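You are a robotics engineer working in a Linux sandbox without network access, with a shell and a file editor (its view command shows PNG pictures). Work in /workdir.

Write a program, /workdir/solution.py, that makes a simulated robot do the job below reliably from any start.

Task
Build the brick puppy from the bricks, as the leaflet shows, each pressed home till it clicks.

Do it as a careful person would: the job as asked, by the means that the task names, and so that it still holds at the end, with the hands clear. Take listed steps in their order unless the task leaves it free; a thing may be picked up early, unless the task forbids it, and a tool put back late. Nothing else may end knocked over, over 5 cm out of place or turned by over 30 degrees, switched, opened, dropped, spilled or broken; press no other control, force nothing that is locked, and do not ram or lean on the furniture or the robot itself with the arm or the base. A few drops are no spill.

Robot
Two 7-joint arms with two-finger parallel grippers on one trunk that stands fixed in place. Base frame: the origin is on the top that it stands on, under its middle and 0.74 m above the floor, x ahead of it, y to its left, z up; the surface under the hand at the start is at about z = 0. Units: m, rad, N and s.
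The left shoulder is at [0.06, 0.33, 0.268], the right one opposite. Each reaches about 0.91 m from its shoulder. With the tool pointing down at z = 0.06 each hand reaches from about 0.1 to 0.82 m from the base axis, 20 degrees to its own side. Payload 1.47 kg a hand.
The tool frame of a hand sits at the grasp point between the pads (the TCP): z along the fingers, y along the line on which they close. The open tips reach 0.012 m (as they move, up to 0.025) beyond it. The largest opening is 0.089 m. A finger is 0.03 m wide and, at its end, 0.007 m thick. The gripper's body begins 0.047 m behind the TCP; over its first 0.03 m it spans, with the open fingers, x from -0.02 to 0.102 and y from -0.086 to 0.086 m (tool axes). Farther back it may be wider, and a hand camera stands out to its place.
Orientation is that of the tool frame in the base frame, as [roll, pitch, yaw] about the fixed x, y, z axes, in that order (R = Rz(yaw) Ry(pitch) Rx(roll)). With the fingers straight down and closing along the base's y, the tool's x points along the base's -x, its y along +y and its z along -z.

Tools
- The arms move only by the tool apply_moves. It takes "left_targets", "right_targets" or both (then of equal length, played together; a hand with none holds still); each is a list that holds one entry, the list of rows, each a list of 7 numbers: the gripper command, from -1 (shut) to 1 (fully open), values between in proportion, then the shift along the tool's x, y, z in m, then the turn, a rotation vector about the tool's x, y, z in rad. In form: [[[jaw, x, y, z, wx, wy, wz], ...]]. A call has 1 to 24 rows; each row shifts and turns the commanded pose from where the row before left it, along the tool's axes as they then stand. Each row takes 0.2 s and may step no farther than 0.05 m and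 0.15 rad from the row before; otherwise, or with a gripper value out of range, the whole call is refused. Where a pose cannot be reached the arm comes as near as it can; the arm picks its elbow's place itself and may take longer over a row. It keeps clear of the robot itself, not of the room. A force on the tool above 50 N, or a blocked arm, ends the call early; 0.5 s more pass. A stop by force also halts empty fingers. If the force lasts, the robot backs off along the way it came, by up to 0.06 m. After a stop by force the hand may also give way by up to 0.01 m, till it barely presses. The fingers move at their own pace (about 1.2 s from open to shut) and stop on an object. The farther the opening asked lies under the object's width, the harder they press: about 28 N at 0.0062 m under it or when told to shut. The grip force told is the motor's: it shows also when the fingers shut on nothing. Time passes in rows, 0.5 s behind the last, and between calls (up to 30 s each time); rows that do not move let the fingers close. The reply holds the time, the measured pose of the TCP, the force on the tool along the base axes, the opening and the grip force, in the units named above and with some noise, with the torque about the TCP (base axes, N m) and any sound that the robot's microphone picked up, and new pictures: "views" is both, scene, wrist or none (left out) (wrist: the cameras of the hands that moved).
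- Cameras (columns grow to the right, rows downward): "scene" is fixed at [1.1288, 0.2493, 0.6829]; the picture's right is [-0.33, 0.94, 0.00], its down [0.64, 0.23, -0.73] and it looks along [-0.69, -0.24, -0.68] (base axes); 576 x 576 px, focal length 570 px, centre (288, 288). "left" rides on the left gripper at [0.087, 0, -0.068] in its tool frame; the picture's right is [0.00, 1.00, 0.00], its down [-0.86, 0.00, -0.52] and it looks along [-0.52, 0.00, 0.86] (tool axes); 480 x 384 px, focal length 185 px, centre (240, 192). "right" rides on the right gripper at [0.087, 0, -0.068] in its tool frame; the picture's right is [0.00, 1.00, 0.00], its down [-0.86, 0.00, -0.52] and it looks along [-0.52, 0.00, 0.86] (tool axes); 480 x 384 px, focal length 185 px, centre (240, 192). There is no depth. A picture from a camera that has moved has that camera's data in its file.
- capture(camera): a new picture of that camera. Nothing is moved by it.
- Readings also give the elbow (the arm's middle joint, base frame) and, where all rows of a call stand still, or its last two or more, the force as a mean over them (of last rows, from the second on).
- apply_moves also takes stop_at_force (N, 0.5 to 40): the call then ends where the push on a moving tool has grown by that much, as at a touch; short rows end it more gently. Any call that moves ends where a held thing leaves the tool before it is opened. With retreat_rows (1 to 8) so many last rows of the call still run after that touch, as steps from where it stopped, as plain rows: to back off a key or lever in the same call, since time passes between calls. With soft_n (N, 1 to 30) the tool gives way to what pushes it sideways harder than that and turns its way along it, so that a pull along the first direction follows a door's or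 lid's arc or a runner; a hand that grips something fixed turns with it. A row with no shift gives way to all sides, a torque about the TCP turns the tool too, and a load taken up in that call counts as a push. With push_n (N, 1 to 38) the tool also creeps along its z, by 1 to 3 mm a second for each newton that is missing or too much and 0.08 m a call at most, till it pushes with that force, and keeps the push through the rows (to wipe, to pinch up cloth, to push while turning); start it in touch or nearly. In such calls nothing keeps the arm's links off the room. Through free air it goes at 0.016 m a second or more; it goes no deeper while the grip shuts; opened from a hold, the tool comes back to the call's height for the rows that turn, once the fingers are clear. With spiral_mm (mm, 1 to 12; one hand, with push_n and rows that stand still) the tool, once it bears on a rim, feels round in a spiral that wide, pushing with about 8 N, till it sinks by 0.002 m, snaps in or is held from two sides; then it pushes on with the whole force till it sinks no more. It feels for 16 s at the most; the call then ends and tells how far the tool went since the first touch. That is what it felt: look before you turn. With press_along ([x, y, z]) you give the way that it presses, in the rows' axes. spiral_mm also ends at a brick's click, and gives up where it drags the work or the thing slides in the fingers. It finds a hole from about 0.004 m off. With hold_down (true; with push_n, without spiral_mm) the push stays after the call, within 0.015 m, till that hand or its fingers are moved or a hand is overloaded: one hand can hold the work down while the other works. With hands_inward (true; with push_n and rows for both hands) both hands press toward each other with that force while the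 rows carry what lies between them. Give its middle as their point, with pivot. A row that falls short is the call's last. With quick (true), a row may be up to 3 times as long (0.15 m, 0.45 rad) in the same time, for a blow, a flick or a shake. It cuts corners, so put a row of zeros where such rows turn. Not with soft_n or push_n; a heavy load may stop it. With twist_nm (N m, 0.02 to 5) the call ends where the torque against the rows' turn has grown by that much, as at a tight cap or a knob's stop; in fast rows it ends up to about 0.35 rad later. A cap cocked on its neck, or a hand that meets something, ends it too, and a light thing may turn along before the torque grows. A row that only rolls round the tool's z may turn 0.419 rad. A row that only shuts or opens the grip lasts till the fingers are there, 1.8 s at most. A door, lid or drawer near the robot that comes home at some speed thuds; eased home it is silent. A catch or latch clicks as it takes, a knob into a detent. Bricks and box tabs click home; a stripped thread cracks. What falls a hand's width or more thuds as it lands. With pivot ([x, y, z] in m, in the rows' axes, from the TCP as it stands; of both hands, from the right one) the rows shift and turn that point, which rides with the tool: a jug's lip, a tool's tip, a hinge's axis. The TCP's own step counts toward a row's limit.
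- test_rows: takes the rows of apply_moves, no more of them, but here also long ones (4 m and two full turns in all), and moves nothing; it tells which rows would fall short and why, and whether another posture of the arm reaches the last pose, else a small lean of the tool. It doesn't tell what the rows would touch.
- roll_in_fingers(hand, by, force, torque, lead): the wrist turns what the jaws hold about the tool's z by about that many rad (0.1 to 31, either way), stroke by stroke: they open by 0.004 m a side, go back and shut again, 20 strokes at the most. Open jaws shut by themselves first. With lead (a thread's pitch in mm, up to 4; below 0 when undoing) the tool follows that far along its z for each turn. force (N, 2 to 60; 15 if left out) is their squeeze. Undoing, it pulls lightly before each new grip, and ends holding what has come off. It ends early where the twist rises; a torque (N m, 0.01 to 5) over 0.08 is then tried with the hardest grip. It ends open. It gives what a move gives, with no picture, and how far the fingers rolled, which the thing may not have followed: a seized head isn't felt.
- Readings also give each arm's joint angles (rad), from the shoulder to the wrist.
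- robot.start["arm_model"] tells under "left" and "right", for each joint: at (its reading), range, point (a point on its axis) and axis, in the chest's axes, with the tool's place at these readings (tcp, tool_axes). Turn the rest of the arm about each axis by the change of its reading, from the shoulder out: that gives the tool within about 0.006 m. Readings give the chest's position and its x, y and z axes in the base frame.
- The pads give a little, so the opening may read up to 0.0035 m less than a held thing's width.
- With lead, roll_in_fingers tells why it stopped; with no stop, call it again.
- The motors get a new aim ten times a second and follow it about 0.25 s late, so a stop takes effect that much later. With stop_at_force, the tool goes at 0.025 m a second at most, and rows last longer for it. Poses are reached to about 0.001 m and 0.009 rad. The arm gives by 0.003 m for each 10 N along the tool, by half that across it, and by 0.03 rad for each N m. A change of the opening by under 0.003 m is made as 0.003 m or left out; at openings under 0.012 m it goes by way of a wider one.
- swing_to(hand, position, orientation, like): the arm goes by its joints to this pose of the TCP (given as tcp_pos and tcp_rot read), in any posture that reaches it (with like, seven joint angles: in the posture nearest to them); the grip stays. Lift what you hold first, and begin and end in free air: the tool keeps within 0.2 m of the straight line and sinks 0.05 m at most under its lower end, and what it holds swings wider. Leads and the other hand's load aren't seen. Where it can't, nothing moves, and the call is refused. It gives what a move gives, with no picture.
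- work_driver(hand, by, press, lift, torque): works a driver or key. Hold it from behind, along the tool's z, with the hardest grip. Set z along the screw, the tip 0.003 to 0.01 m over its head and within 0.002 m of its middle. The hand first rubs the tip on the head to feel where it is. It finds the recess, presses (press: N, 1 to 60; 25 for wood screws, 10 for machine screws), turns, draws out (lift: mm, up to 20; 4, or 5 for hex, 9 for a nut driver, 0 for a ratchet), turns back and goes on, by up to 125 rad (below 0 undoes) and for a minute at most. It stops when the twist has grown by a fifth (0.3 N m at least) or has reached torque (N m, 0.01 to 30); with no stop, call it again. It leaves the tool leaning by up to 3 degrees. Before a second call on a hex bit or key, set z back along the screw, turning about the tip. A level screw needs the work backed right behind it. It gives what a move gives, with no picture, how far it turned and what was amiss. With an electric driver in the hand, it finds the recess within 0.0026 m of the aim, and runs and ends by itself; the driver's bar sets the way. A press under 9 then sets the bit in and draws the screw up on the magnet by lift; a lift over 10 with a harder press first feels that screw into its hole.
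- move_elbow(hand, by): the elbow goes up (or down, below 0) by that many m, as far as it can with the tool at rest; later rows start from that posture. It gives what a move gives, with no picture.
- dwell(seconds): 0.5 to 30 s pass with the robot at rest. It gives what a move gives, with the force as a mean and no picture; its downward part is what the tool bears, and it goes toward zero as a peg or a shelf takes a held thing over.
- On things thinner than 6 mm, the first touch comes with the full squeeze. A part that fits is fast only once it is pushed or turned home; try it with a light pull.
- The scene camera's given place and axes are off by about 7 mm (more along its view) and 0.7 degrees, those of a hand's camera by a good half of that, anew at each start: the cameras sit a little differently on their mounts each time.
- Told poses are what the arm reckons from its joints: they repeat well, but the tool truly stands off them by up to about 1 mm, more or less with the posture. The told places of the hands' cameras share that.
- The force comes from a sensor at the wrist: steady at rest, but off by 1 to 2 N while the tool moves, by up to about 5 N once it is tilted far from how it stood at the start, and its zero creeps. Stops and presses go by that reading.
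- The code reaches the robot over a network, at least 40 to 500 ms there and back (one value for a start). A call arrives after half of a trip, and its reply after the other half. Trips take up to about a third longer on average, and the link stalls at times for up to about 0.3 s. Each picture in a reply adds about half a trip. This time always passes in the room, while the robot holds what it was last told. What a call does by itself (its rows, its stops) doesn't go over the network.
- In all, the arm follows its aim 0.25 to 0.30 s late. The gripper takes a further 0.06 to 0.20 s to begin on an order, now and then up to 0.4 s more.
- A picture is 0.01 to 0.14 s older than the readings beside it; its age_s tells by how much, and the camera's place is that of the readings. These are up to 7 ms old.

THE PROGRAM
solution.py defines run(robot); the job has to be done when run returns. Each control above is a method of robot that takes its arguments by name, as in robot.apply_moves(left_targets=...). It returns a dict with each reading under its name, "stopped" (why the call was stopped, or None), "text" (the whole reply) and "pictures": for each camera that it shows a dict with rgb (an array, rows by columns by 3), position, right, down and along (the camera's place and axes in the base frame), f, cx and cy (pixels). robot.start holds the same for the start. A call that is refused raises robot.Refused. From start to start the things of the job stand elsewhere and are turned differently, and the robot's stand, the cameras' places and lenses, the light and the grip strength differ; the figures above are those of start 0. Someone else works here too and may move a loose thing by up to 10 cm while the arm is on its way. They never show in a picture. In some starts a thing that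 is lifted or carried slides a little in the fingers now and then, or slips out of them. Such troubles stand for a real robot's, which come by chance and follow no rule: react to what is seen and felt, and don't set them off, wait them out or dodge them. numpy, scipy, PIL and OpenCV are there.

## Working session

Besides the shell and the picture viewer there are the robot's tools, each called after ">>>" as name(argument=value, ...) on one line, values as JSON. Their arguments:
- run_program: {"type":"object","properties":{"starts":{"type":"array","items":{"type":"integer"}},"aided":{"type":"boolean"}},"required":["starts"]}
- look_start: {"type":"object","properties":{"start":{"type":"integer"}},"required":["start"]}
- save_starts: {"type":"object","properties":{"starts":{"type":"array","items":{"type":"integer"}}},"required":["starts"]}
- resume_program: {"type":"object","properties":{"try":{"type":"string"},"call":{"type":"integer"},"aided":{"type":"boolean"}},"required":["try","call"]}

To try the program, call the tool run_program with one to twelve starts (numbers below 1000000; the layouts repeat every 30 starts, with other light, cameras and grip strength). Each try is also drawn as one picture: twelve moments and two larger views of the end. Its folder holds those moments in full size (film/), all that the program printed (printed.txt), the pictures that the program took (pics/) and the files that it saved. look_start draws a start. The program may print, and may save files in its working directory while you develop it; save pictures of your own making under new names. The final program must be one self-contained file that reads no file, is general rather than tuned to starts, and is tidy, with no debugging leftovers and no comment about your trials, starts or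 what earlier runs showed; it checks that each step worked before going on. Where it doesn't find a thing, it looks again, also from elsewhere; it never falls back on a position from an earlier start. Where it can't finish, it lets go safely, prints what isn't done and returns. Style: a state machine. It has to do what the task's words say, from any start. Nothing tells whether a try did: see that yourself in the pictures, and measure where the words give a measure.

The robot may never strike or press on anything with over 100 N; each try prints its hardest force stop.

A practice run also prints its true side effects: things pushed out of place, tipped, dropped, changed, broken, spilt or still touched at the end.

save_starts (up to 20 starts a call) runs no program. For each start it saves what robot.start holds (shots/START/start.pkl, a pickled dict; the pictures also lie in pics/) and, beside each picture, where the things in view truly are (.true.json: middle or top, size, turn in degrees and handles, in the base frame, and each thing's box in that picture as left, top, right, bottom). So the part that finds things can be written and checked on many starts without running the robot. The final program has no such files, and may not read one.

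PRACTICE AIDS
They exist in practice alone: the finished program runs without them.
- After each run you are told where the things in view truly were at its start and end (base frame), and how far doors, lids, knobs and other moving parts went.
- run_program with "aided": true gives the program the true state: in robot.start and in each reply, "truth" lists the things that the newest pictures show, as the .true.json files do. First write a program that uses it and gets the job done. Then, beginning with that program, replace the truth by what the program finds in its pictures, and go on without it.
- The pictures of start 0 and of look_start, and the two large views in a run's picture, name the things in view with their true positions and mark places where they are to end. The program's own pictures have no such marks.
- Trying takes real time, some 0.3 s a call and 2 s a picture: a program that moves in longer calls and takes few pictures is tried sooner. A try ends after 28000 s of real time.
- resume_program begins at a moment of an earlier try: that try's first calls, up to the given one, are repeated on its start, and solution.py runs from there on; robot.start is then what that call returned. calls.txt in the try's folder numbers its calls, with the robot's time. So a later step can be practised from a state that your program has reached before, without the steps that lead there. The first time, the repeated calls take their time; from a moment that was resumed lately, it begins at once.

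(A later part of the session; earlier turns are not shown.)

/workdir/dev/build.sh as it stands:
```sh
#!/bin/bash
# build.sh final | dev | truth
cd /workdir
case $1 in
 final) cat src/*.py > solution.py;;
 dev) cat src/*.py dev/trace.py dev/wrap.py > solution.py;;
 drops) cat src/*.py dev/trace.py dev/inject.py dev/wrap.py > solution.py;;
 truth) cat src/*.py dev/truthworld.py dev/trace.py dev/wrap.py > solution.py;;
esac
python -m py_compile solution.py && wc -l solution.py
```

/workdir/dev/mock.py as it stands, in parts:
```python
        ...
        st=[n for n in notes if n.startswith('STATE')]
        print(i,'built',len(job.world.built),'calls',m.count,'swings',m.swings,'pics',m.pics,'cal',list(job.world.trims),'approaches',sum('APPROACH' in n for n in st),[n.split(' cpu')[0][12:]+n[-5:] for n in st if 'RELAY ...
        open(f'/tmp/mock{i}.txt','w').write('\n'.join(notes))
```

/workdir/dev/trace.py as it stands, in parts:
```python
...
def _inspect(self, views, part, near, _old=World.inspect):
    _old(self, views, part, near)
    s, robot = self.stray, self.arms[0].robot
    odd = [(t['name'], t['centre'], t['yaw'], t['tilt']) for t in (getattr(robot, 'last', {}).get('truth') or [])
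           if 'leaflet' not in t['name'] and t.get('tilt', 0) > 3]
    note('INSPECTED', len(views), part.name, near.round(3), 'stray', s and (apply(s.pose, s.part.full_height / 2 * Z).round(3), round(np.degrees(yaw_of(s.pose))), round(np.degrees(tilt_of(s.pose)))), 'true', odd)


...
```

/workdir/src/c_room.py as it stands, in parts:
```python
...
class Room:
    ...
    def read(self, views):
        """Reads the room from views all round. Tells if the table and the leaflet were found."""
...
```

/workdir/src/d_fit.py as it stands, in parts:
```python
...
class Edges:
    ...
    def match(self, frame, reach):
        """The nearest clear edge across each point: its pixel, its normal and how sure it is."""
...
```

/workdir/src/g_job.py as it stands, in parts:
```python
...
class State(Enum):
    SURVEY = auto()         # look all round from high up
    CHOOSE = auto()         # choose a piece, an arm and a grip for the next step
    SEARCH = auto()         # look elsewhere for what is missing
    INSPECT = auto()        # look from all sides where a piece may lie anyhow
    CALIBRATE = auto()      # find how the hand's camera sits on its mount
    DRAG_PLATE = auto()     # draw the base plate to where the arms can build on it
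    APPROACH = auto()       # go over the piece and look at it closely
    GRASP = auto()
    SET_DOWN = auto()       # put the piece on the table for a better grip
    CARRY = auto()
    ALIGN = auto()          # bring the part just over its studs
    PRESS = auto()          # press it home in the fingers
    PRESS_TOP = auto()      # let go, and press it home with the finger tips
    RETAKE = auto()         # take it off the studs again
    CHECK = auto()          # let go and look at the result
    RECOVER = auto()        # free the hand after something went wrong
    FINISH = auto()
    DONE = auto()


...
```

>>> run_program(starts=[74,75,76,77,78,79,80,82], aided=true)

```text
start 74: the program ran to its end; ended at 3847 s after 1547 calls; force stops 0; side effects: none; picture: runs/017_start74/film.png
truly, at the start (base frame, m): green base plate middle [0.375, -0.15, 0.005], turned 138.0 degrees; white two-by-two brick middle [0.366, -0.324, 0.012], turned 119.0 degrees; white two-by-two brick middle [0.25, -0.302, 0.012], turned 6.0 degrees; orange two-by-two brick middle [0.473, -0.272, 0.012], turned -40.0 degrees; brown two-by-three brick middle [0.432, -0.395, 0.012], turned 56.0 degrees; brown two-by-three brick middle [0.563, -0.502, 0.012], turned -122.0 degrees; white two-by-two brick middle [0.237, -0.002, 0.012], turned 90.0 degrees; brown two-by-two brick middle [0.462, -0.093, 0.012], turned 104.0 degrees; brown two-by-two brick middle [0.171, -0.092, 0.012], turned 62.0 degrees; white two-by-two sloped brick middle [0.496, -0.452, 0.012], turned -159.0 degrees; red two-by-two building plate middle [0.023, 0.131, 0.005], turned 23.0 degrees; brown two-by-four brick middle [0.119, 0.033, 0.012], turned 63.0 degrees; black two-by-four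 brick middle [0.29, 0.054, 0.012], turned 70.0 degrees; beige two-by-two sloped brick middle [0.264, -0.226, 0.012], turned -129.0 degrees; brown two-by-two building tile middle [0.401, -0.032, 0.003], turned -87.0 degrees; leaflet middle [0.61, -0.037, 0.133], turned -45.0 degrees
truly, at the end (base frame, m): green base plate middle [0.383, -0.253, 0.005], turned 174.0 degrees; white two-by-two brick middle [0.367, -0.251, 0.018], turned -96.0 degrees; white two-by-two brick middle [0.399, -0.254, 0.057], turned -6.0 degrees; orange two-by-two brick middle [0.319, -0.247, 0.018], turned -96.0 degrees; brown two-by-three brick middle [0.375, -0.252, 0.037], turned 174.0 degrees; brown two-by-three brick middle [0.423, -0.257, 0.037], turned -6.0 degrees; white two-by-two brick middle [0.431, -0.258, 0.018], turned -96.0 degrees; brown two-by-two brick middle [0.367, -0.251, 0.057], turned -96.0 degrees; brown two-by-two brick middle [0.431, -0.258, 0.057], turned 174.0 degrees; white two-by-two sloped brick middle [0.431, -0.258, 0.076], turned 174.0 degrees; red two-by-two building plate middle [0.367, -0.251, 0.069], turned 174.0 degrees; brown two-by-four brick middle [0.367, -0.251, 0.082], turned -6.0 degrees; black two-by-four brick middle [0.383, -0.253, 0.101], turned 84.0 degrees; beige two-by-two sloped brick middle [0.351, -0.25, 0.101], turned 174.0 degrees; brown two-by-two building tile middle [0.383, -0.253, 0.112], turned 174.0 degrees; leaflet middle [0.61, -0.037, 0.133], turned -45.0 degrees
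#42 [0] the white 2x2 brick did not get to its place
#134 [1] the white 2x2 brick did not get to its place
#215 [2] the orange 2x2 brick did not get to its place
#285 [3] the brown 2x3 brick did not get to its place
#304 [3] the brown 2x3 brick could not be set down
#329 [3] the brown 2x3 brick could not be set down
#352 [3] the brown 2x3 brick could not be set down
#355 [3] the brown 2x3 brick could not be set down
#358 [3] the brown 2x3 brick could not be set down
#361 [3] the brown 2x3 brick could not be set down
#364 [3] the brown 2x3 brick could not be set down
#368 [3] the brown 2x3 brick could not be set down
#371 [3] the brown 2x3 brick could not be set down
#375 [3] the brown 2x3 brick could not be set down
#379 [3] the brown 2x3 brick could not be set down
#447 [4] the brown 2x3 brick did not get to its place
#466 [4] the brown 2x3 brick could not be set down
#534 [4] the brown 2x3 brick could not be set down
#640 [5] the white 2x2 brick did not get to its place
#692 [6] the brown 2x2 brick did not get to its place
#721 [6] the brown 2x2 brick slid in the fingers, or its place was not seen
#792 [7] the brown 2x2 brick did not get to its place
#812 [7] the brown 2x2 brick could not be set down
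#894 [8] the white slope did not get to its place
#1018 [9] the red 2x2 plate did not get to its place
#1210 [10] the brown 2x4 brick did not get to its place
#1259 [11] the black 2x4 brick did not get to its place
#1330 [12] the beige slope could not be set down
#1354 [12] the beige slope did not get to its place
#1477 [13] the brown tile did not get to its place
presses 11111112111111
The puppy is built.
real 6432 s, cpu 1000 s

start 75: the program ran to its end; ended at 686 s after 265 calls; force stops 0; side effects: none; picture: runs/017_start75/film.png
truly, at the start (base frame, m): green base plate middle [0.38, -0.245, 0.005], turned 91.0 degrees; white two-by-two brick middle [0.243, -0.309, 0.012], turned -136.0 degrees; white two-by-two brick middle [0.506, -0.355, 0.012], turned 22.0 degrees; orange two-by-two brick middle [0.557, -0.536, 0.012], turned 104.0 degrees; brown two-by-three brick middle [0.467, -0.602, 0.012], turned -124.0 degrees; brown two-by-three brick middle [0.314, -0.457, 0.012], turned -87.0 degrees; white two-by-two brick middle [0.175, -0.221, 0.012], turned 156.0 degrees; brown two-by-two brick middle [0.415, -0.462, 0.012], turned 70.0 degrees; brown two-by-two brick middle [0.176, -0.138, 0.012], turned 95.0 degrees; white two-by-two sloped brick middle [0.268, -0.369, 0.012], turned -134.0 degrees; red two-by-two building plate middle [0.278, 0.006, 0.005], turned -128.0 degrees; black two-by-four brick middle [0.261, -0.098, 0.012], turned 155.0 degrees; beige two-by-two sloped brick middle [0.055, -0.184, 0.012], turned 125.0 degrees; brown two-by-two building tile middle [0.095, -0.034, 0.003], turned -38.0 degrees; leaflet middle [0.594, -0.135, 0.133], turned -47.0 degrees
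truly, at the end (base frame, m): green base plate middle [0.38, -0.245, 0.005], turned 91.0 degrees; white two-by-two brick middle [0.505, -0.334, 0.012], turned 71.0 degrees; white two-by-two brick middle [0.381, -0.293, 0.018], turned -89.0 degrees; orange two-by-two brick middle [0.557, -0.536, 0.012], turned 104.0 degrees; brown two-by-three brick middle [0.467, -0.602, 0.012], turned -124.0 degrees; brown two-by-three brick middle [0.314, -0.457, 0.012], turned -87.0 degrees; white two-by-two brick middle [0.175, -0.221, 0.012], turned 156.0 degrees; brown two-by-two brick middle [0.415, -0.462, 0.012], turned 70.0 degrees; brown two-by-two brick middle [0.176, -0.138, 0.012], turned 95.0 degrees; white two-by-two sloped brick middle [0.27, -0.551, 0.006], turned 90.0 degrees; red two-by-two building plate middle [0.278, 0.006, 0.005], turned -128.0 degrees; brown two-by-four brick middle [-0.063, -0.172, 0.012], turned 0.0 degrees; black two-by-four brick middle [0.261, -0.098, 0.012], turned 155.0 degrees; beige two-by-two sloped brick middle [0.055, -0.184, 0.012], turned 125.0 degrees; brown two-by-two building tile middle [0.095, -0.034, 0.003], turned -38.0 degrees
#40 [0] the white 2x2 brick did not get to its place
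#123 [1] the white 2x2 brick did not get to its place
#179 [1] the white 2x2 brick could not be set down
#184 [1] the white 2x2 brick could not be set down
#188 [1] the white 2x2 brick could not be set down
#195 [1] the white 2x2 brick could not be set down
#204 [1] the white 2x2 brick could not be set down
#207 [1] the white 2x2 brick could not be set down
#220 [1] the white 2x2 brick could not be set down
#229 [1] the white 2x2 brick could not be set down
#233 [1] the white 2x2 brick could not be set down
#236 [1] the white 2x2 brick could not be set down
#240 [1] the white 2x2 brick could not be set down
#246 [1] the white 2x2 brick could not be set down
#252 [1] the white 2x2 brick could not be set down
#257 [1] the white 2x2 brick could not be set down
#258 [1] the white 2x2 brick could not be set down
#262 [1] the white 2x2 brick could not be set down
presses 10000000000000
Not done, as the white 2x2 brick could not be set down. Still to put on: white 2x2 brick (step 2), orange 2x2 brick (step 2), brown 2x3 brick (step 3), brown 2x3 brick (step 3), white 2x2 brick (step 4), brown 2x2 brick (step 5), brown 2x2 brick (step 5), white slope (step 6), red 2x2 plate (step 6), brown 2x4 brick (step 7), black 2x4 brick (step 8), beige slope (step 8), brown tile (step 9).
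real 1329 s, cpu 151 s

start 76: the program ran to its end; ended at 3009 s after 1202 calls; force stops 0; side effects: none; picture: runs/017_start76/film.png
truly, at the start (base frame, m): green base plate middle [0.337, -0.156, 0.005], turned 107.0 degrees; white two-by-two brick middle [0.092, 0.081, 0.012], turned 13.0 degrees; white two-by-two brick middle [0.141, -0.521, 0.012], turned 67.0 degrees; orange two-by-two brick middle [0.355, -0.32, 0.012], turned 156.0 degrees; brown two-by-three brick middle [0.433, -0.47, 0.012], turned 51.0 degrees; brown two-by-three brick middle [0.212, -0.216, 0.012], turned -22.0 degrees; white two-by-two brick middle [0.232, 0.312, 0.012], turned -153.0 degrees; brown two-by-two brick middle [0.194, -0.438, 0.012], turned 8.0 degrees; brown two-by-two brick middle [0.507, 0.086, 0.012], turned -143.0 degrees; white two-by-two sloped brick middle [0.218, -0.514, 0.012], turned 129.0 degrees; red two-by-two building plate middle [0.36, 0.019, 0.005], turned -10.0 degrees; brown two-by-four brick middle [0.095, -0.086, 0.012], turned 49.0 degrees; black two-by-four brick middle [0.205, 0.144, 0.012], turned -87.0 degrees; beige two-by-two sloped brick middle [0.165, -0.127, 0.012], turned -158.0 degrees; brown two-by-two building tile middle [0.219, -0.027, 0.003], turned -70.0 degrees; leaflet middle [0.605, -0.236, 0.133], turned -92.0 degrees
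truly, at the end (base frame, m): green base plate middle [0.338, -0.154, 0.005], turned 106.0 degrees; white two-by-two brick middle [0.351, -0.201, 0.018], turned -74.0 degrees; white two-by-two brick middle [0.333, -0.139, 0.018], turned 106.0 degrees; orange two-by-two brick middle [0.32, -0.093, 0.018], turned 106.0 degrees; brown two-by-three brick middle [0.349, -0.193, 0.037], turned -74.0 degrees; brown two-by-three brick middle [0.336, -0.147, 0.037], turned -74.0 degrees; white two-by-two brick middle [0.342, -0.17, 0.057], turned 106.0 degrees; brown two-by-two brick middle [0.493, -0.24, 0.016], turned -93.0 degrees; brown two-by-two brick middle [0.351, -0.201, 0.057], turned 106.0 degrees; red two-by-two building plate middle [0.36, 0.019, 0.005], turned -10.0 degrees; brown two-by-four brick middle [0.095, -0.086, 0.012], turned 49.0 degrees; black two-by-four brick middle [0.205, 0.144, 0.012], turned -87.0 degrees; beige two-by-two sloped brick middle [0.165, -0.127, 0.012], turned -158.0 degrees; brown two-by-two building tile middle [0.219, -0.027, 0.003], turned -70.0 degrees
#40 [0] the white 2x2 brick did not get to its place
#98 [1] there was no way to the white 2x2 brick
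#112 [1] there was no way to the white 2x2 brick
#126 [1] there was no way to the white 2x2 brick
#168 [1] the white 2x2 brick did not get to its place
#233 [2] the orange 2x2 brick did not get to its place
#285 [2] the orange 2x2 brick was not gripped squarely
#355 [3] the brown 2x3 brick did not get to its place
#397 [3] the brown 2x3 brick slid in the fingers, or its place was not seen
#455 [4] the brown 2x3 brick could not be set down
#481 [4] the brown 2x3 brick did not get to its place
#589 [5] the white 2x2 brick did not get to its place
#670 [6] the brown 2x2 brick did not get to its place
#775 [7] the brown 2x2 brick did not get to its place
#1200 [7] the brown 2x2 brick was not found in reach
presses 11121110000000
Not done, as the brown 2x2 brick was not found in reach. Still to put on: brown 2x2 brick (step 5), white slope (step 6), red 2x2 plate (step 6), brown 2x4 brick (step 7), black 2x4 brick (step 8), beige slope (step 8), brown tile (step 9).
real 4628 s, cpu 705 s

start 77: the program ran to its end; ended at 1833 s after 835 calls; force stops 0; side effects: none; picture: runs/017_start77/film.png
truly, at the start (base frame, m): green base plate middle [0.315, -0.436, 0.005], turned -171.0 degrees; white two-by-two brick middle [0.213, 0.003, 0.012], turned 127.0 degrees; white two-by-two brick middle [0.559, -0.541, 0.012], turned -46.0 degrees; orange two-by-two brick middle [0.538, -0.364, 0.012], turned -18.0 degrees; brown two-by-three brick middle [0.437, -0.147, 0.012], turned -31.0 degrees; brown two-by-three brick middle [0.475, -0.289, 0.012], turned 72.0 degrees; white two-by-two brick middle [0.221, -0.111, 0.012], turned -154.0 degrees; brown two-by-two brick middle [0.623, -0.42, 0.012], turned 150.0 degrees; brown two-by-two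 brick middle [0.283, 0.024, 0.012], turned -60.0 degrees; white two-by-two sloped brick middle [0.672, -0.456, 0.012], turned 16.0 degrees; red two-by-two building plate middle [0.19, -0.321, 0.005], turned -151.0 degrees; brown two-by-four brick middle [0.003, -0.16, 0.012], turned -144.0 degrees; black two-by-four brick middle [0.217, 0.106, 0.012], turned 134.0 degrees; beige two-by-two sloped brick middle [0.28, -0.196, 0.012], turned -80.0 degrees; brown two-by-two building tile middle [0.342, -0.093, 0.003], turned -2.0 degrees; leaflet middle [0.59, -0.039, 0.133], turned -53.0 degrees
truly, at the end (base frame, m): green base plate middle [0.316, -0.438, 0.005], turned -171.0 degrees; white two-by-two brick middle [0.331, -0.436, 0.018], turned 99.0 degrees; white two-by-two brick middle [0.268, -0.446, 0.018], turned -171.0 degrees; orange two-by-two brick middle [0.379, -0.428, 0.018], turned 99.0 degrees; brown two-by-three brick middle [0.324, -0.437, 0.037], turned 9.0 degrees; brown two-by-three brick middle [0.276, -0.445, 0.037], turned 9.0 degrees; white two-by-two brick middle [0.3, -0.441, 0.057], turned -171.0 degrees; brown two-by-two brick middle [0.282, -0.44, 0.08], turned 10.0 degrees; brown two-by-two brick middle [0.268, -0.446, 0.057], turned -171.0 degrees; white two-by-two sloped brick middle [0.672, -0.456, 0.012], turned 16.0 degrees; red two-by-two building plate middle [0.19, -0.321, 0.005], turned -151.0 degrees; brown two-by-four brick middle [0.003, -0.16, 0.012], turned -144.0 degrees; black two-by-four brick middle [0.217, 0.106, 0.012], turned 134.0 degrees; beige two-by-two sloped brick middle [0.28, -0.196, 0.012], turned -80.0 degrees; brown two-by-two building tile middle [0.342, -0.093, 0.003], turned -2.0 degrees; sidewalk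 chalk box middle [0.258, 0.4, 0.023], turned -33.0 degrees
#41 [0] the white 2x2 brick did not get to its place
#111 [1] the white 2x2 brick did not get to its place
#182 [2] the orange 2x2 brick did not get to its place
#242 [3] the brown 2x3 brick did not get to its place
#306 [4] the brown 2x3 brick did not get to its place
#375 [5] the white 2x2 brick did not get to its place
#453 [6] the brown 2x2 brick did not get to its place
#526 [7] the brown 2x2 brick did not get to its place
#835 [7] the brown 2x2 brick was not found in reach
presses 11111210000000
Not done, as the brown 2x2 brick was not found in reach. Still to put on: brown 2x2 brick (step 5), white slope (step 6), red 2x2 plate (step 6), brown 2x4 brick (step 7), black 2x4 brick (step 8), beige slope (step 8), brown tile (step 9).
real 3144 s, cpu 430 s

start 78: the program ran to its end; ended at 3197 s after 1111 calls; force stops 0; side effects: none; picture: runs/017_start78/film.png
truly, at the start (base frame, m): green base plate middle [0.301, 0.077, 0.005], turned 44.0 degrees; white two-by-two brick middle [0.409, 0.409, 0.012], turned 99.0 degrees; white two-by-two brick middle [0.372, 0.197, 0.012], turned 87.0 degrees; orange two-by-two brick middle [0.238, 0.176, 0.012], turned 40.0 degrees; brown two-by-three brick middle [0.175, -0.031, 0.012], turned -171.0 degrees; brown two-by-three brick middle [0.221, -0.121, 0.012], turned 81.0 degrees; white two-by-two brick middle [0.15, 0.093, 0.012], turned 140.0 degrees; brown two-by-two brick middle [0.451, 0.137, 0.012], turned -45.0 degrees; white two-by-two sloped brick middle [0.071, -0.127, 0.012], turned 32.0 degrees; red two-by-two building plate middle [0.142, 0.183, 0.005], turned -120.0 degrees; brown two-by-four brick middle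 [0.36, 0.29, 0.012], turned -173.0 degrees; black two-by-four brick middle [0.638, 0.333, 0.012], turned -155.0 degrees; beige two-by-two sloped brick middle [0.514, 0.322, 0.012], turned -56.0 degrees; brown two-by-two building tile middle [0.415, 0.516, 0.003], turned -172.0 degrees; leaflet middle [0.458, -0.153, 0.133], turned -120.0 degrees
truly, at the end (base frame, m): red two-by-two building plate middle [0.142, 0.183, 0.005], turned -120.0 degrees; brown two-by-four brick middle [0.36, 0.29, 0.012], turned -173.0 degrees; black two-by-four brick middle [0.638, 0.333, 0.012], turned -155.0 degrees; beige two-by-two sloped brick middle [0.514, 0.322, 0.012], turned -56.0 degrees; brown two-by-two building tile middle [0.415, 0.516, 0.003], turned -172.0 degrees
#41 [0] the white 2x2 brick did not get to its place
#101 [1] the white 2x2 brick did not get to its place
#177 [2] the orange 2x2 brick did not get to its place
#231 [3] the brown 2x3 brick did not get to its place
#364 [4] the brown 2x3 brick did not get to its place
#441 [5] the white 2x2 brick did not get to its place
#513 [6] the brown 2x2 brick did not get to its place
#590 [7] the brown 2x2 brick did not get to its place
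#689 [8] the white slope did not get to its place
#1109 [8] the white slope was not found in reach
presses 11111111000000
Not done, as the white slope was not found in reach. Still to put on: white slope (step 6), red 2x2 plate (step 6), brown 2x4 brick (step 7), black 2x4 brick (step 8), beige slope (step 8), brown tile (step 9).
real 5297 s, cpu 1065 s

start 79: the program ran to its end; ended at 9245 s after 3897 calls; force stops 0; side effects: none; picture: runs/017_start79/film.png
truly, at the start (base frame, m): green base plate middle [0.434, 0.237, 0.005], turned 146.0 degrees; white two-by-two brick middle [0.573, 0.283, 0.012], turned -143.0 degrees; white two-by-two brick middle [0.38, 0.073, 0.012], turned -171.0 degrees; orange two-by-two brick middle [0.303, 0.197, 0.012], turned 92.0 degrees; brown two-by-three brick middle [0.15, 0.252, 0.012], turned -58.0 degrees; brown two-by-three brick middle [0.271, 0.049, 0.012], turned 73.0 degrees; white two-by-two brick middle [0.569, 0.498, 0.012], turned 81.0 degrees; brown two-by-two brick middle [-0.025, 0.147, 0.012], turned -122.0 degrees; brown two-by-two brick middle [0.704, 0.329, 0.012], turned -154.0 degrees; white two-by-two sloped brick middle [0.227, -0.016, 0.012], turned -60.0 degrees; red two-by-two building plate middle [0.511, 0.336, 0.005], turned 121.0 degrees; brown two-by-four brick middle [0.698, 0.217, 0.012], turned 166.0 degrees; black two-by-four brick middle [0.27, 0.37, 0.012], turned 12.0 degrees; beige two-by-two sloped brick middle [0.606, 0.383, 0.012], turned 35.0 degrees; brown two-by-two building tile middle [0.413, 0.505, 0.003], turned -30.0 degrees; leaflet middle [0.556, -0.113, 0.133], turned -136.0 degrees
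truly, at the end (base frame, m): green base plate middle [0.426, 0.238, 0.005], turned 146.0 degrees; white two-by-two brick middle [0.413, 0.247, 0.018], turned 56.0 degrees; white two-by-two brick middle [0.466, 0.212, 0.018], turned 146.0 degrees; orange two-by-two brick middle [0.373, 0.274, 0.018], turned 146.0 degrees; brown two-by-three brick middle [0.42, 0.243, 0.037], turned -34.0 degrees; brown two-by-three brick middle [0.46, 0.216, 0.037], turned -34.0 degrees; white two-by-two brick middle [0.44, 0.229, 0.057], turned 56.0 degrees; brown two-by-two brick middle [0.413, 0.247, 0.057], turned 56.0 degrees; brown two-by-two brick middle [0.466, 0.211, 0.057], turned 56.0 degrees; white two-by-two sloped brick middle [0.467, 0.211, 0.076], turned 146.0 degrees; red two-by-two building plate middle [0.414, 0.247, 0.07], turned -124.0 degrees; brown two-by-four brick middle [0.414, 0.247, 0.082], turned 146.0 degrees; black two-by-four brick middle [0.428, 0.237, 0.101], turned 56.0 degrees; beige two-by-two sloped brick middle [0.401, 0.255, 0.102], turned 146.0 degrees; brown two-by-two building tile middle [0.427, 0.239, 0.116], turned -124.0 degrees; leaflet middle [0.556, -0.113, 0.133], turned -136.0 degrees
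#41 [0] the white 2x2 brick did not get to its place
#123 [1] the white 2x2 brick did not get to its place
#204 [2] the orange 2x2 brick did not get to its place
#323 [3] the brown 2x3 brick did not get to its place
#441 [4] the brown 2x3 brick could not be set down
#469 [4] the brown 2x3 brick did not get to its place
#515 [5] the white 2x2 brick did not get to its place
#559 [5] the white 2x2 brick could not be set down
#583 [5] the white 2x2 brick could not be set down
#685 [6] the brown 2x2 brick did not get to its place
#726 [7] there was no way to the brown 2x2 brick
#741 [7] there was no way to the brown 2x2 brick
#755 [7] there was no way to the brown 2x2 brick
#769 [7] there was no way to the brown 2x2 brick
#820 [7] the brown 2x2 brick did not get to its place
#923 [8] the white slope did not get to its place
#999 [9] the red 2x2 plate did not get to its place
#1107 [10] the brown 2x4 brick did not get to its place
#1238 [11] the black 2x4 brick did not get to its place
#1476 [11] the black 2x4 brick was not between the fingers
#1498 [11] the black 2x4 brick could not be set down
#1585 [11] the black 2x4 brick could not be set down
#1609 [11] the black 2x4 brick could not be set down
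#1696 [11] the black 2x4 brick could not be set down
#1958 [12] the beige slope did not get to its place
#2034 [13] the brown tile did not get to its place
#2052 [13] the brown tile could not be set down
#2198 [13] the brown tile did not go onto its studs
#2309 [13] the brown tile did not go onto its studs
#2350 [13] the brown tile could not be set down
#2374 [13] the brown tile could not be set down
#2512 [13] the brown tile did not go onto its studs
#2638 [13] the brown tile did not go onto its studs
#2804 [13] the brown tile did not go onto its studs
#2930 [13] the brown tile did not go onto its studs
#3059 [13] the brown tile did not go onto its studs
#3206 [13] the brown tile did not go onto its studs
#3382 [13] the brown tile could not be set down
#3613 [13] the brown tile did not go onto its studs
#3686 [13] the brown tile did not go onto its studs
#3730 [13] the brown tile slid in the fingers, or its place was not seen
#3894 [13] the brown tile did not go onto its studs
presses 11111111111119
Not done, as the brown tile did not go onto its studs. Still to put on: brown tile (step 9).
real 14892 s, cpu 2208 s

start 80: the program ran to its end; ended at 7632 s after 3207 calls; force stops 0; side effects: none; picture: runs/017_start80/film.png
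truly, at the start (base frame, m): green base plate middle [0.349, -0.113, 0.005], turned 176.0 degrees; white two-by-two brick middle [0.146, -0.43, 0.012], turned 132.0 degrees; orange two-by-two brick middle [0.496, -0.295, 0.012], turned -90.0 degrees; brown two-by-three brick middle [0.474, 0.007, 0.012], turned -162.0 degrees; white two-by-two brick middle [0.209, 0.284, 0.012], turned 48.0 degrees; brown two-by-two brick middle [0.185, -0.367, 0.012], turned 175.0 degrees; brown two-by-two brick middle [0.329, 0.36, 0.012], turned -148.0 degrees; white two-by-two sloped brick middle [0.225, 0.061, 0.012], turned -33.0 degrees; red two-by-two building plate middle [0.325, 0.163, 0.005], turned 64.0 degrees; brown two-by-four brick middle [0.18, 0.186, 0.012], turned -120.0 degrees; black two-by-four brick middle [0.119, 0.06, 0.012], turned 38.0 degrees; beige two-by-two sloped brick middle [0.396, 0.114, 0.012], turned -154.0 degrees; leaflet middle [0.639, -0.014, 0.133], turned -96.0 degrees
truly, at the end (base frame, m): green base plate middle [0.344, -0.117, 0.005], turned 176.0 degrees; white two-by-two brick middle [0.328, -0.116, 0.018], turned -4.0 degrees; white two-by-two brick middle [0.36, -0.119, 0.057], turned -4.0 degrees; orange two-by-two brick middle [0.28, -0.113, 0.018], turned 86.0 degrees; brown two-by-three brick middle [0.336, -0.117, 0.037], turned -4.0 degrees; brown two-by-three brick middle [0.384, -0.12, 0.037], turned -4.0 degrees; white two-by-two brick middle [0.392, -0.121, 0.018], turned -4.0 degrees; brown two-by-two brick middle [0.328, -0.116, 0.057], turned 86.0 degrees; brown two-by-two brick middle [0.392, -0.121, 0.057], turned 176.0 degrees; white two-by-two sloped brick middle [0.392, -0.121, 0.076], turned 176.0 degrees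; red two-by-two building plate middle [0.328, -0.116, 0.069], turned 86.0 degrees; brown two-by-four brick middle [0.328, -0.116, 0.082], turned -4.0 degrees; black two-by-four brick middle [0.345, -0.118, 0.101], turned -94.0 degrees; beige two-by-two sloped brick middle [0.313, -0.115, 0.102], turned 176.0 degrees; brown two-by-two building tile middle [0.345, -0.118, 0.112], turned 86.0 degrees; leaflet middle [0.639, -0.014, 0.133], turned -96.0 degrees
#64 [0] the white 2x2 brick did not get to its place
#178 [1] the white 2x2 brick did not get to its place
#279 [2] the orange 2x2 brick did not get to its place
#362 [3] the brown 2x3 brick did not get to its place
#412 [4] the brown 2x3 brick did not get to its place
#500 [5] there was no way to the white 2x2 brick
#551 [5] the white 2x2 brick did not get to its place
#661 [6] the brown 2x2 brick did not get to its place
#682 [6] the brown 2x2 brick could not be set down
#841 [7] the brown 2x2 brick did not get to its place
#963 [8] the white slope did not get to its place
#1039 [9] the red 2x2 plate did not get to its place
#1058 [9] the red 2x2 plate could not be set down
#1084 [9] the red 2x2 plate could not be set down
#1158 [9] the red 2x2 plate could not be set down
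#1601 [10] the brown 2x4 brick did not get to its place
#1708 [11] the black 2x4 brick did not get to its place
#1801 [12] the beige slope did not get to its place
#1820 [12] the beige slope could not be set down
#2077 [13] the brown tile could not be set down
#2108 [13] the brown tile did not get to its place
#2177 [13] the brown tile did not go onto its studs
#2302 [13] the brown tile did not go onto its studs
#2353 [13] the brown tile could not be set down
#2498 [13] the brown tile did not go onto its studs
#2545 [13] the brown tile did not go onto its studs
#2616 [13] the brown tile did not click home
#2649 [13] the brown tile could not be set down
#2790 [13] the brown tile did not go onto its studs
#2950 [13] the brown tile did not go onto its studs
#3045 [13] the brown tile did not click home
presses 11111211141119
The puppy is built, but 1 of its parts were not heard to click.
real 11738 s, cpu 1464 s

start 82: the program ran to its end; ended at 5098 s after 2054 calls; force stops 0; side effects: none; picture: runs/017_start82/film.png
truly, at the start (base frame, m): green base plate middle [0.348, -0.169, 0.005], turned 86.0 degrees; white two-by-two brick middle [0.319, 0.22, 0.012], turned -156.0 degrees; white two-by-two brick middle [0.399, -0.444, 0.012], turned 123.0 degrees; orange two-by-two brick middle [0.37, -0.356, 0.012], turned 120.0 degrees; brown two-by-three brick middle [0.136, -0.149, 0.012], turned 111.0 degrees; brown two-by-three brick middle [0.296, -0.333, 0.012], turned 142.0 degrees; white two-by-two brick middle [0.242, 0.009, 0.012], turned -5.0 degrees; brown two-by-two brick middle [0.345, -0.503, 0.012], turned -27.0 degrees; brown two-by-two brick middle [0.109, 0.099, 0.012], turned -112.0 degrees; white two-by-two sloped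 brick middle [0.196, -0.482, 0.012], turned -46.0 degrees; red two-by-two building plate middle [0.211, 0.089, 0.005], turned 107.0 degrees; brown two-by-four brick middle [0.351, 0.126, 0.012], turned -21.0 degrees; black two-by-four brick middle [0.174, 0.205, 0.012], turned -158.0 degrees; beige two-by-two sloped brick middle [0.495, 0.198, 0.012], turned -1.0 degrees; brown two-by-two building tile middle [0.048, -0.08, 0.003], turned 20.0 degrees; leaflet middle [0.612, -0.164, 0.133], turned -95.0 degrees
truly, at the end (base frame, m): green base plate middle [0.346, -0.169, 0.005], turned 85.0 degrees; white two-by-two brick middle [0.345, -0.185, 0.057], turned -5.0 degrees; white two-by-two brick middle [0.348, -0.153, 0.018], turned 175.0 degrees; orange two-by-two brick middle [0.352, -0.105, 0.018], turned 175.0 degrees; brown two-by-three brick middle [0.343, -0.209, 0.037], turned -95.0 degrees; brown two-by-three brick middle [0.347, -0.161, 0.037], turned -95.0 degrees; white two-by-two brick middle [0.342, -0.217, 0.018], turned 85.0 degrees; brown two-by-two brick middle [0.348, -0.153, 0.057], turned 85.0 degrees; brown two-by-two brick middle [0.342, -0.217, 0.057], turned 175.0 degrees; white two-by-two sloped brick middle [0.342, -0.217, 0.076], turned 85.0 degrees; brown two-by-four brick middle [0.348, -0.153, 0.082], turned 85.0 degrees; black two-by-four brick middle [0.346, -0.169, 0.101], turned 175.0 degrees; beige two-by-two sloped brick middle [0.347, -0.164, 0.125], turned -129.0 degrees; brown two-by-two building tile middle [0.051, -0.079, 0.003], turned 21.0 degrees
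#40 [0] the white 2x2 brick did not get to its place
#58 [0] the white 2x2 brick could not be set down
#105 [0] the white 2x2 brick slid in the fingers, or its place was not seen
#178 [1] the white 2x2 brick did not get to its place
#196 [1] the white 2x2 brick could not be set down
#276 [2] the orange 2x2 brick did not get to its place
#351 [3] the brown 2x3 brick did not get to its place
#384 [3] the brown 2x3 brick slid in the fingers, or its place was not seen
#460 [4] the brown 2x3 brick did not get to its place
#554 [5] the white 2x2 brick did not get to its place
#623 [6] the brown 2x2 brick did not get to its place
#709 [7] the brown 2x2 brick did not get to its place
#777 [8] there was no way to the white slope
#791 [8] there was no way to the white slope
#833 [8] the white slope did not get to its place
#880 [9] the red 2x2 plate did not get to its place
#937 [10] the brown 2x4 brick did not get to its place
#1672 [11] the black 2x4 brick did not get to its place
#1748 [12] the beige slope did not get to its place
#2052 [12] there was no good grip on the beige slope
presses 11111111111100
Not done, as there was no good grip on the beige slope. Still to put on: beige slope (step 8), brown tile (step 9).
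real 7617 s, cpu 1215 s
```

```bash
cd /workdir && bash dev/build.sh dev && cat > dev/downs.py <<'EOF'
"""What happened in each SET_DOWN that failed."""
import sys,re,glob,collections
c=collections.Counter()
for d in sorted(glob.glob('/workdir/runs/'+sys.argv[1]+'*')):
    L=open(d+'/notes.txt').read().split('\n')
    for i,l in enumerate(L):
        if l.startswith('STATE SET_DOWN'):
            seg=[]
            for m in L[i+1:]:
                if m.startswith('STATE'): break
                seg.append(m)
            bad=any('SETBACK' in m for m in seg); calls=[m for m in seg if m.startswith('  #')]
            why='ok' if not bad else 'nocall' if not calls else re.sub(r'[-\d.]+','N',(re.findall(r'(?:stopped|REFUSED).{0,90}',calls[-1]) or ['nostop'])[0])+' '+calls[-1].split()[1]
            c[why]+=1
            if bad and c[why]<=int(sys.argv[2]): print(d[-7:],why[:40]); print('\n'.join(m[:150] for m in calls[-3:]))
print(*c.items(),sep='\n')
EOF
python dev/downs.py 017 3
```

```text
2361 solution.py
start74 stopped in row N (right hand): the force
  #302 swing right 787.8  [0.3643, -0.3058, 0.1149] F [0.1, 0.0, -0.8] w 0.032 
  #303 swing right 789.1  [0.3642, -0.3056, 0.0752] F [-0.3, -0.4, 0.4] w 0.0315 
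  #304 apply right 791.4 {'stop_at_force': 4} [0.3651, -0.3053, 0.0473] F [-0.4, 0.4, 0.6] w 0.0315 ["stopped in row 7 (right hand): the force on the 
start74 REFUSED swing_to it found no way there; 
  #328 REFUSED swing_to it found no way there; nothing moved
  #329 REFUSED swing_to it found no way there; nothing moved
start74 stopped in row N (right hand): the force
  #351 swing right 934.0  [0.4269, -0.2497, 0.0745] F [-0.3, -0.2, 0.5] w 0.0315 ['heard: thud']
  #352 apply right 935.9 {'stop_at_force': 4} [0.4267, -0.2504, 0.0572] F [0.0, 0.0, 0.4] w 0.0315 ["stopped in row 5 (right hand): the force on the t
start74 stopped in row N (right hand): the force
  #354 swing right 941.4  [0.421, -0.2489, 0.0808] F [-0.4, 0.4, 0.2] w 0.0315 
  #355 apply right 943.3 {'stop_at_force': 4} [0.4206, -0.2496, 0.0648] F [0.0, -0.2, 1.0] w 0.0315 ["stopped in row 5 (right hand): the force on the 
start74 REFUSED swing_to it found no way there; 
  #464 REFUSED swing_to it found no way there; nothing moved
  #465 swing left 1207.3  [0.4066, 0.0931, 0.4276] F [0.6, 1.3, -0.7] w 0.0455 
  #466 REFUSED swing_to it found no way there; nothing moved
start74 REFUSED swing_to it found no way there; 
  #532 REFUSED swing_to it found no way there; nothing moved
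  #533 swing right 1425.3  [0.19, -0.6656, 0.3476] F [-0.2, -0.2, 0.9] w 0.046 
  #534 REFUSED swing_to it found no way there; nothing moved
start74 stopped (left hand): the held thing left
  #1329 swing left 3296.1  [0.2613, -0.2252, 0.1252] F [-0.1, 0.7, -0.6] w 0.0195 
  #1330 swing left 3297.9  [0.282, -0.1997, 0.1109] F [0.7, 0.2, -1.1] w 0.0 ['stopped (left hand): the held thing left the tool; the commanded pose i
start75 nostop apply
  #182 swing right 494.4  [0.4975, -0.4298, 0.08] F [0.4, -0.1, -0.8] w 0.0315 
  #183 apply right 496.7 {'stop_at_force': 4} [0.4969, -0.4302, 0.047] F [0.1, 0.5, -0.3] w 0.0315 
  #184 apply right 501.9 {'stop_at_force': 3} [0.4968, -0.4305, 0.0259] F [0.0, 0.4, 0.0] w 0.0315 
start75 nostop apply
  #193 swing right 516.5  [0.501, -0.4216, 0.0803] F [0.3, 0.5, -0.3] w 0.0315 
  #194 apply right 518.8 {'stop_at_force': 4} [0.5007, -0.421, 0.0464] F [0.4, 0.6, -0.1] w 0.0315 
  #195 apply right 524.1 {'stop_at_force': 3} [0.5002, -0.4203, 0.0267] F [0.3, 0.3, -0.1] w 0.0315 
start75 nostop apply
  #202 swing right 539.6  [0.5191, -0.4388, 0.08] F [0.1, 0.3, -0.7] w 0.0315 
  #203 apply right 541.9 {'stop_at_force': 4} [0.5188, -0.439, 0.048] F [0.3, 0.3, -0.3] w 0.0315 
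  #204 apply right 547.2 {'stop_at_force': 3} [0.519, -0.4393, 0.0266] F [0.2, 0.5, -0.2] w 0.0315 
start75 nocall

start76 stopped (left hand): the held thing left
  #454 swing right 1184.8  [0.3075, -0.4996, 0.4483] F [0.9, 0.2, -1.3] w 0.0456 
  #455 swing left 1188.3  [0.36, -0.3388, 0.1207] F [0.2, 0.1, -0.4] w 0.0 ['stopped (left hand): the held thing left the tool; the commanded pose is 
start82 stopped (right hand): the held thing lef
  #195 swing right 522.3  [0.3014, -0.2414, 0.0875] F [-0.3, -0.1, -0.6] w 0.0316 
  #196 swing right 524.0  [0.3018, -0.1525, 0.0818] F [-0.3, -0.1, -0.6] w 0.0 ['stopped (right hand): the held thing left the tool; the commanded pos
('ok', 217)
('stopped in row N (right hand): the force on the tool changed by as much as was asked; the command apply', 10)
('REFUSED swing_to it found no way there; nothing moved REFUSED', 29)
("stopped (left hand): the held thing left the tool; the commanded pose is now the measured one'] swing", 2)
('nostop apply', 10)
('nocall', 1)
("stopped (right hand): the held thing left the tool; the commanded pose is now the measured one'] swing", 1)
```

```bash
cd /workdir && cat > dev/tl.py <<'EOF'
"""tl.py run from to : compact timeline."""
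import sys,re,glob
run,a,b=sys.argv[1],int(sys.argv[2]),int(sys.argv[3]); call=0; out=''
AB={'CHOOSE':'','APPROACH':'A','GRASP':'G','SET_DOWN':'D','RECOVER':'R','INSPECT':'I','SEARCH':'s','CARRY':'C','ALIGN':'L','PRESS':'P','PRESS_TOP':'T','CHECK':'K','CALIBRATE':'cal'}
for l in open(glob.glob('/workdir/runs/'+run+'*')[0]+'/notes.txt'):
    m=re.match(r'  #(\d+)',l)
    if m: call=int(m.group(1))
    if not a<=call<=b: continue
    if l.startswith('STATE'):
        s=l.split()[1]; out+=AB.get(s,s)+(l.split()[-1] if 'RELAY' in l else '')
    elif 'REFUSED' in l: out+='!'
    elif 'thud' in l or 'pop' in l: out+='*thud*' if 'thud' in l else '*pop*'
    elif l.startswith('DROP'): out+='\n#%d '%call+l.strip()+' '
    elif l.startswith('SETBACK'): out+='('+' '.join(l.split()[-3:])+')'
    elif l.startswith('INSPECTED'):
        l=re.sub(r"array|two-by-|[\[\]\(\)',]| brick",'',l.strip()); l=re.sub(r'\s+',' ',l).replace('0.','.')
        out+='\n  #%d %s '%(call,l[10:].replace('stray None','-'))
print(out)
EOF
python dev/tl.py 017_start74 0 1547 | cut -c1-210
```

```text
SURVEYcalAAGC
#40 DROP 0 edge [ 0.3717 -0.2042  0.11  ] (to its place)RI
  #52 4 white 2x2 .372 -.204 .11 stray .351 -.236 .016 48 88 true white two .351 -.237 .016 164.0 90 calAG-0.25DRI
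  #93 4 white 2x2 .239 -.02 .024 - true  AGCLPKAGC
#132 DROP 1 plate [ 0.3543 -0.0878  0.1034] (to its place)RI
  #144 4 white 2x2 .354 -.088 .104 stray .371 -.071 .018 6 18 true white two .372 -.072 .018 98.0 18 AG0.00DRI
  #164 4 white 2x2 .358 -.308 .032 - true  AGCLPKAGC
#213 DROP 2 plate [ 0.4443 -0.1808  0.1024] (to its place)RI
  #231 4 orange 2x2 .444 -.181 .102 stray .447 -.181 .029 1 32 true orange two .447 -.181 .029 2.0 32 AG-0.25DRI
  #250 4 orange 2x2 .366 -.316 .028 - true  AGCLPKAGC
#283 DROP 3 puppy [ 0.4092 -0.1704  0.1213] (to its place)RI
  #295 4 brown 2x3 .409 -.17 .121 stray .392 -.164 .034 139 36 true brown three .392 -.165 .034 138.0 35 AG0.00D(be set down)RDRI
  #320 4 brown 2x3 .36 -.31 .045 stray .36 -.309 .034 45 35 true brown three .361 -.31 .034 45.0 35 AG0.00D!!(be set down)RDRI
  #343 4 brown 2x3 .51 -.34 .043 stray .51 -.339 .034 46 35 true brown three .51 -.34 .034 45.0 35 AG0.25D*thud*(be set down)RD(be set down)RD(be set down)RD(be set down)RD(be set down)RD(be set down)RD(be set 
  #395 4 brown 2x3 .63 -.4 .046 - true  AGCLPKAGC
#445 DROP 4 plate [ 0.3667 -0.2721  0.1358] (to its place)RI
  #457 4 brown 2x3 .367 -.272 .136 stray .401 -.335 .01 33 180 true brown three .4 -.336 .012 -147.0 180 AG-0.60D!!(be set down)RDRI
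  #480 4 brown 2x3 .364 -.371 .04 stray .359 -.37 .015 1 1 true  AG0.00DRI
  #499 4 brown 2x3 .39 -.46 .036 stray .389 -.459 .011 -180 179 true brown three .39 -.46 .012 -18.0 180 AG-0.60DRI
  #520 4 brown 2x3 .36 -.398 .024 stray .359 -.366 .023 105 89 true brown three .36 -.368 .024 -9.0 90 AG-0.45D!!(be set down)RDRI
  #551 4 brown 2x3 .361 -.367 .035 stray .36 -.368 .023 86 89 true brown three .361 -.369 .024 -9.0 90 AG-0.45DRI
  #580 4 brown 2x3 .321 -.091 .024 - true  AGCLPKAG-0.25DRI
  #624 4 white 2x2 .33 -.37 .036 - true  AGC
#638 DROP 5 table [ 0.33   -0.37    0.1372] *thud*(to its place)RI
  #650 4 white 2x2 .33 -.37 .138 - true  AGCLPKAGC
#690 DROP 6 plate [ 0.4514 -0.2728  0.1656] (to its place)RI
  #704 4 brown 2x2 .451 -.273 .166 - true brown two .657 -.413 .012 -164.0 180 AGC(was not seen)RDRI
  #736 4 brown 2x2 .301 -.102 .036 - true brown two .657 -.413 .012 -164.0 180 AGCLPKAGC
#790 DROP 7 edge [ 0.4323 -0.2955  0.1455] *thud*(to its place)RI
  #802 4 brown 2x2 .433 -.295 .146 stray .465 -.389 .015 30 89 true brown two .464 -.39 .016 159.0 90 AG-0.60D!!(be set down)RDRI
  #826 4 brown 2x2 .394 -.4 .036 stray .392 -.4 .014 -29 89 true brown two .392 -.4 .016 9.0 90 AG-0.45DRI
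  #847 4 brown 2x2 .375 -.475 .025 - true  AGCLPLPKAGC
#892 DROP 8 puppy [ 0.384  -0.2598  0.1442] (to its place)RI
  #904 4 white slope .384 -.259 .144 stray .384 -.258 .076 -110 136 true  AG-0.60DRI
  #927 4 white slope .39 -.429 .024 stray .389 -.402 .007 87 138 true white two sloped .389 -.403 .006 86.0 140 AG1.12DRI
  #948 4 white slope .499 -.419 .03 - true  AGCLPKAG0.25DRI
  #1004 4 red 2x2 plate .33 -.099 .029 - true  AGC
#1016 DROP 9 puppy [ 0.3987 -0.2521  0.159 ] (to its place)RI
  #1034 4 red 2x2 plate .399 -.252 .159 - true  sssssssssssssssssssssssI
  #1123 4 red 2x2 plate .399 -.252 .159 - true  sI
  #1133 4 red 2x2 plate .118 .033 . - true  sI
  #1150 4 red 2x2 plate .42 -.2 . stray .399 -.256 .074 78 1 true  AG0.00DRI
  #1170 4 red 2x2 plate .391 -.401 .026 - true  AGCLPKAGC
#1208 DROP 10 piece [ 0.2771 -0.2198  0.1629] *thud*(to its place)RI
  #1220 4 brown 2x4 .277 -.22 .163 - true  AGCLPKAGC
#1257 DROP 11 table [ 0.33   -0.1     0.1698] *thud*(to its place)RI
  #1269 4 black 2x4 .33 -.1 .169 - true  AGCLPTKAG0.25D(be set down)RI
  #1342 4 beige slope .282 -.2 .111 - true  AGC
#1352 DROP 12 plate [ 0.4472 -0.241   0.1795] *thud*(to its place)RI
  #1364 4 beige slope .447 -.241 .179 stray .519 -.213 .007 5 141 true beige two sloped .519 -.214 .006 5.0 140 AG0.25DRI
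  #1384 4 beige slope .441 -.4 .035 stray .418 -.4 .006 -1 131 true beige two sloped .418 -.4 .006 .0 140 AG-0.25DRI
  #1406 4 beige slope .33 -.396 .025 stray .33 -.358 .007 -88 142 true beige two sloped .33 -.359 .006 -9.0 140 AG-0.45DRI
  #1436 4 beige slope .51 -.37 .025 - true  AGCLPKAGC
#1475 DROP 13 table [ 0.33   -0.1     0.1917] (to its place)RI
  #1488 4 brown tile .33 -.1 .192 - true  AGCLPTKFINISH
```

```bash
cd /workdir && (python dev/tl.py 017_start75 100 265; python dev/tl.py 017_start76 90 130;  python dev/tl.py 017_start76 770 1000; python dev/tl.py 017_start77 520 660; python dev/tl.py 017_start78 680 850; python dev/tl.py 017_start82 930 1200 ; python dev/tl.py 017_start82 1740 1830) | cut -c1-190; grep -h "REFUSED" runs/017*/notes.txt | sed 's/#[0-9]*//' | sort | uniq -c
```

```text
RI
  #111 4 white 2x2 .27 -.189 .035 - true  AGC
#121 DROP 1 plate [ 0.3829 -0.2977  0.1086] (to its place)RI
  #137 4 white 2x2 .383 -.298 .108 stray .271 -.365 .005 -137 151 true  AG-0.45DRI
  #166 4 white 2x2 .489 -.43 .024 stray .504 -.43 .007 91 140 true white two sloped .504 -.43 .006 1.0 140 AG1.00D!!(be set down)RD(be set down)RD!!(be set down)RD(be set down)RD(be set down
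A!!(white 2x2 brick)RI
  #108 4 white 2x2 .21 -.485 .128 - true  A!!(white 2x2 brick)RI!!!!
  #123 2 white 2x2 .167 -.512 .134 - true  A!!(white 2x2 brick)RI
C
#773 DROP 7 edge [ 0.4061 -0.2277  0.1499] *thud*(to its place)RI
  #789 4 brown 2x2 .406 -.228 .15 - true brown two .493 -.24 .016 -93.0 90 sssssssssssssssssssssssssI
  #890 4 brown 2x2 .406 -.228 .15 - true brown two .493 -.24 .016 -93.0 90 sI
  #907 4 brown 2x2 .096 -.086 . - true brown two .493 -.24 .016 -93.0 90 sI
  #923 4 brown 2x2 .42 -.2 . - true brown two .493 -.24 .016 -93.0 90 sI
  #931 4 brown 2x2 .42 -.42 . - true brown two .493 -.24 .016 -93.0 90 sI
  #948 4 brown 2x2 .2 -.2 . - true brown two .493 -.24 .016 -93.0 90 sI
  #956 4 brown 2x2 .42 .02 . - true brown two .493 -.24 .016 -93.0 90 sI!!
  #975 3 brown 2x2 .2 -.42 . - true brown two .493 -.24 .016 -93.0 90 sI
  #987 4 brown 2x2 .2 .02 . - true brown two .493 -.24 .016 -93.0 90 sI
C
#524 DROP 7 puppy [ 0.2855 -0.4404  0.1335] (to its place)RI
  #536 4 brown 2x2 .286 -.441 .134 - true  sssssssssssssssssssssI
  #630 4 brown 2x2 .286 -.441 .134 - true  sI!!
  #650 3 brown 2x2 .005 -.16 . - true  sI
GC
#687 DROP 8 puppy [0.2975 0.0512 0.164 ] (to its place)RI
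  #703 4 white slope .297 .051 .164 - true white two sloped .431 .006 .015 36.0 126 sssssssssssssssssssssssssssI
  #821 4 white slope .297 .051 .164 - true white two sloped .431 .006 .015 36.0 126 sI
  #831 4 white slope .637 .334 . - true white two sloped .431 .006 .015 36.0 126 sI
  #843 4 white slope .2 .02 . - true white two sloped .431 .006 .015 36.0 126 sI
C
#935 DROP 10 edge [ 0.3975 -0.1271  0.183 ] *thud*(to its place)RI
  #950 4 brown 2x4 .397 -.127 .183 stray .384 -.104 .025 88 89 true brown four .385 -.105 .026 88.0 90 AG0.00DRI
  #977 4 brown 2x4 .217 -.093 .022 - true  AGCLPKAG-0.45DRI
  #1036 4 black 2x4 .241 -.008 .041 stray .241 -.008 .006 45 179 true  AG-0.60DRI
  #1064 4 black 2x4 .34 .001 .032 stray .361 .021 .03 31 89 true black four .362 .021 .032 44.0 90 AG1.00DRI
  #1092 4 black 2x4 .241 -.009 .029 stray .242 -.008 .005 -135 178 true  AG-0.60DRI
  #1121 4 black 2x4 .341 .001 .033 stray .361 .02 .03 -114 90 true black four .36 .02 .032 -135.0 90 AG1.00DRI
  #1150 4 black 2x4 .241 -.008 .029 stray .244 -.004 .005 -135 179 true  AG-0.60DRI
  #1178 4 black 2x4 .341 .001 .033 stray .362 .021 .03 -76 90 true black four .361 .02 .032 -135.0 90 AG1.00DRI
C
#1746 DROP 12 plate [ 0.3485 -0.1632  0.1801] (to its place)RI
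  #1758 4 beige slope .348 -.163 .18 - true  ssAssssssssssssssssssss
    107    REFUSED swing_to it found no way there; nothing moved
```

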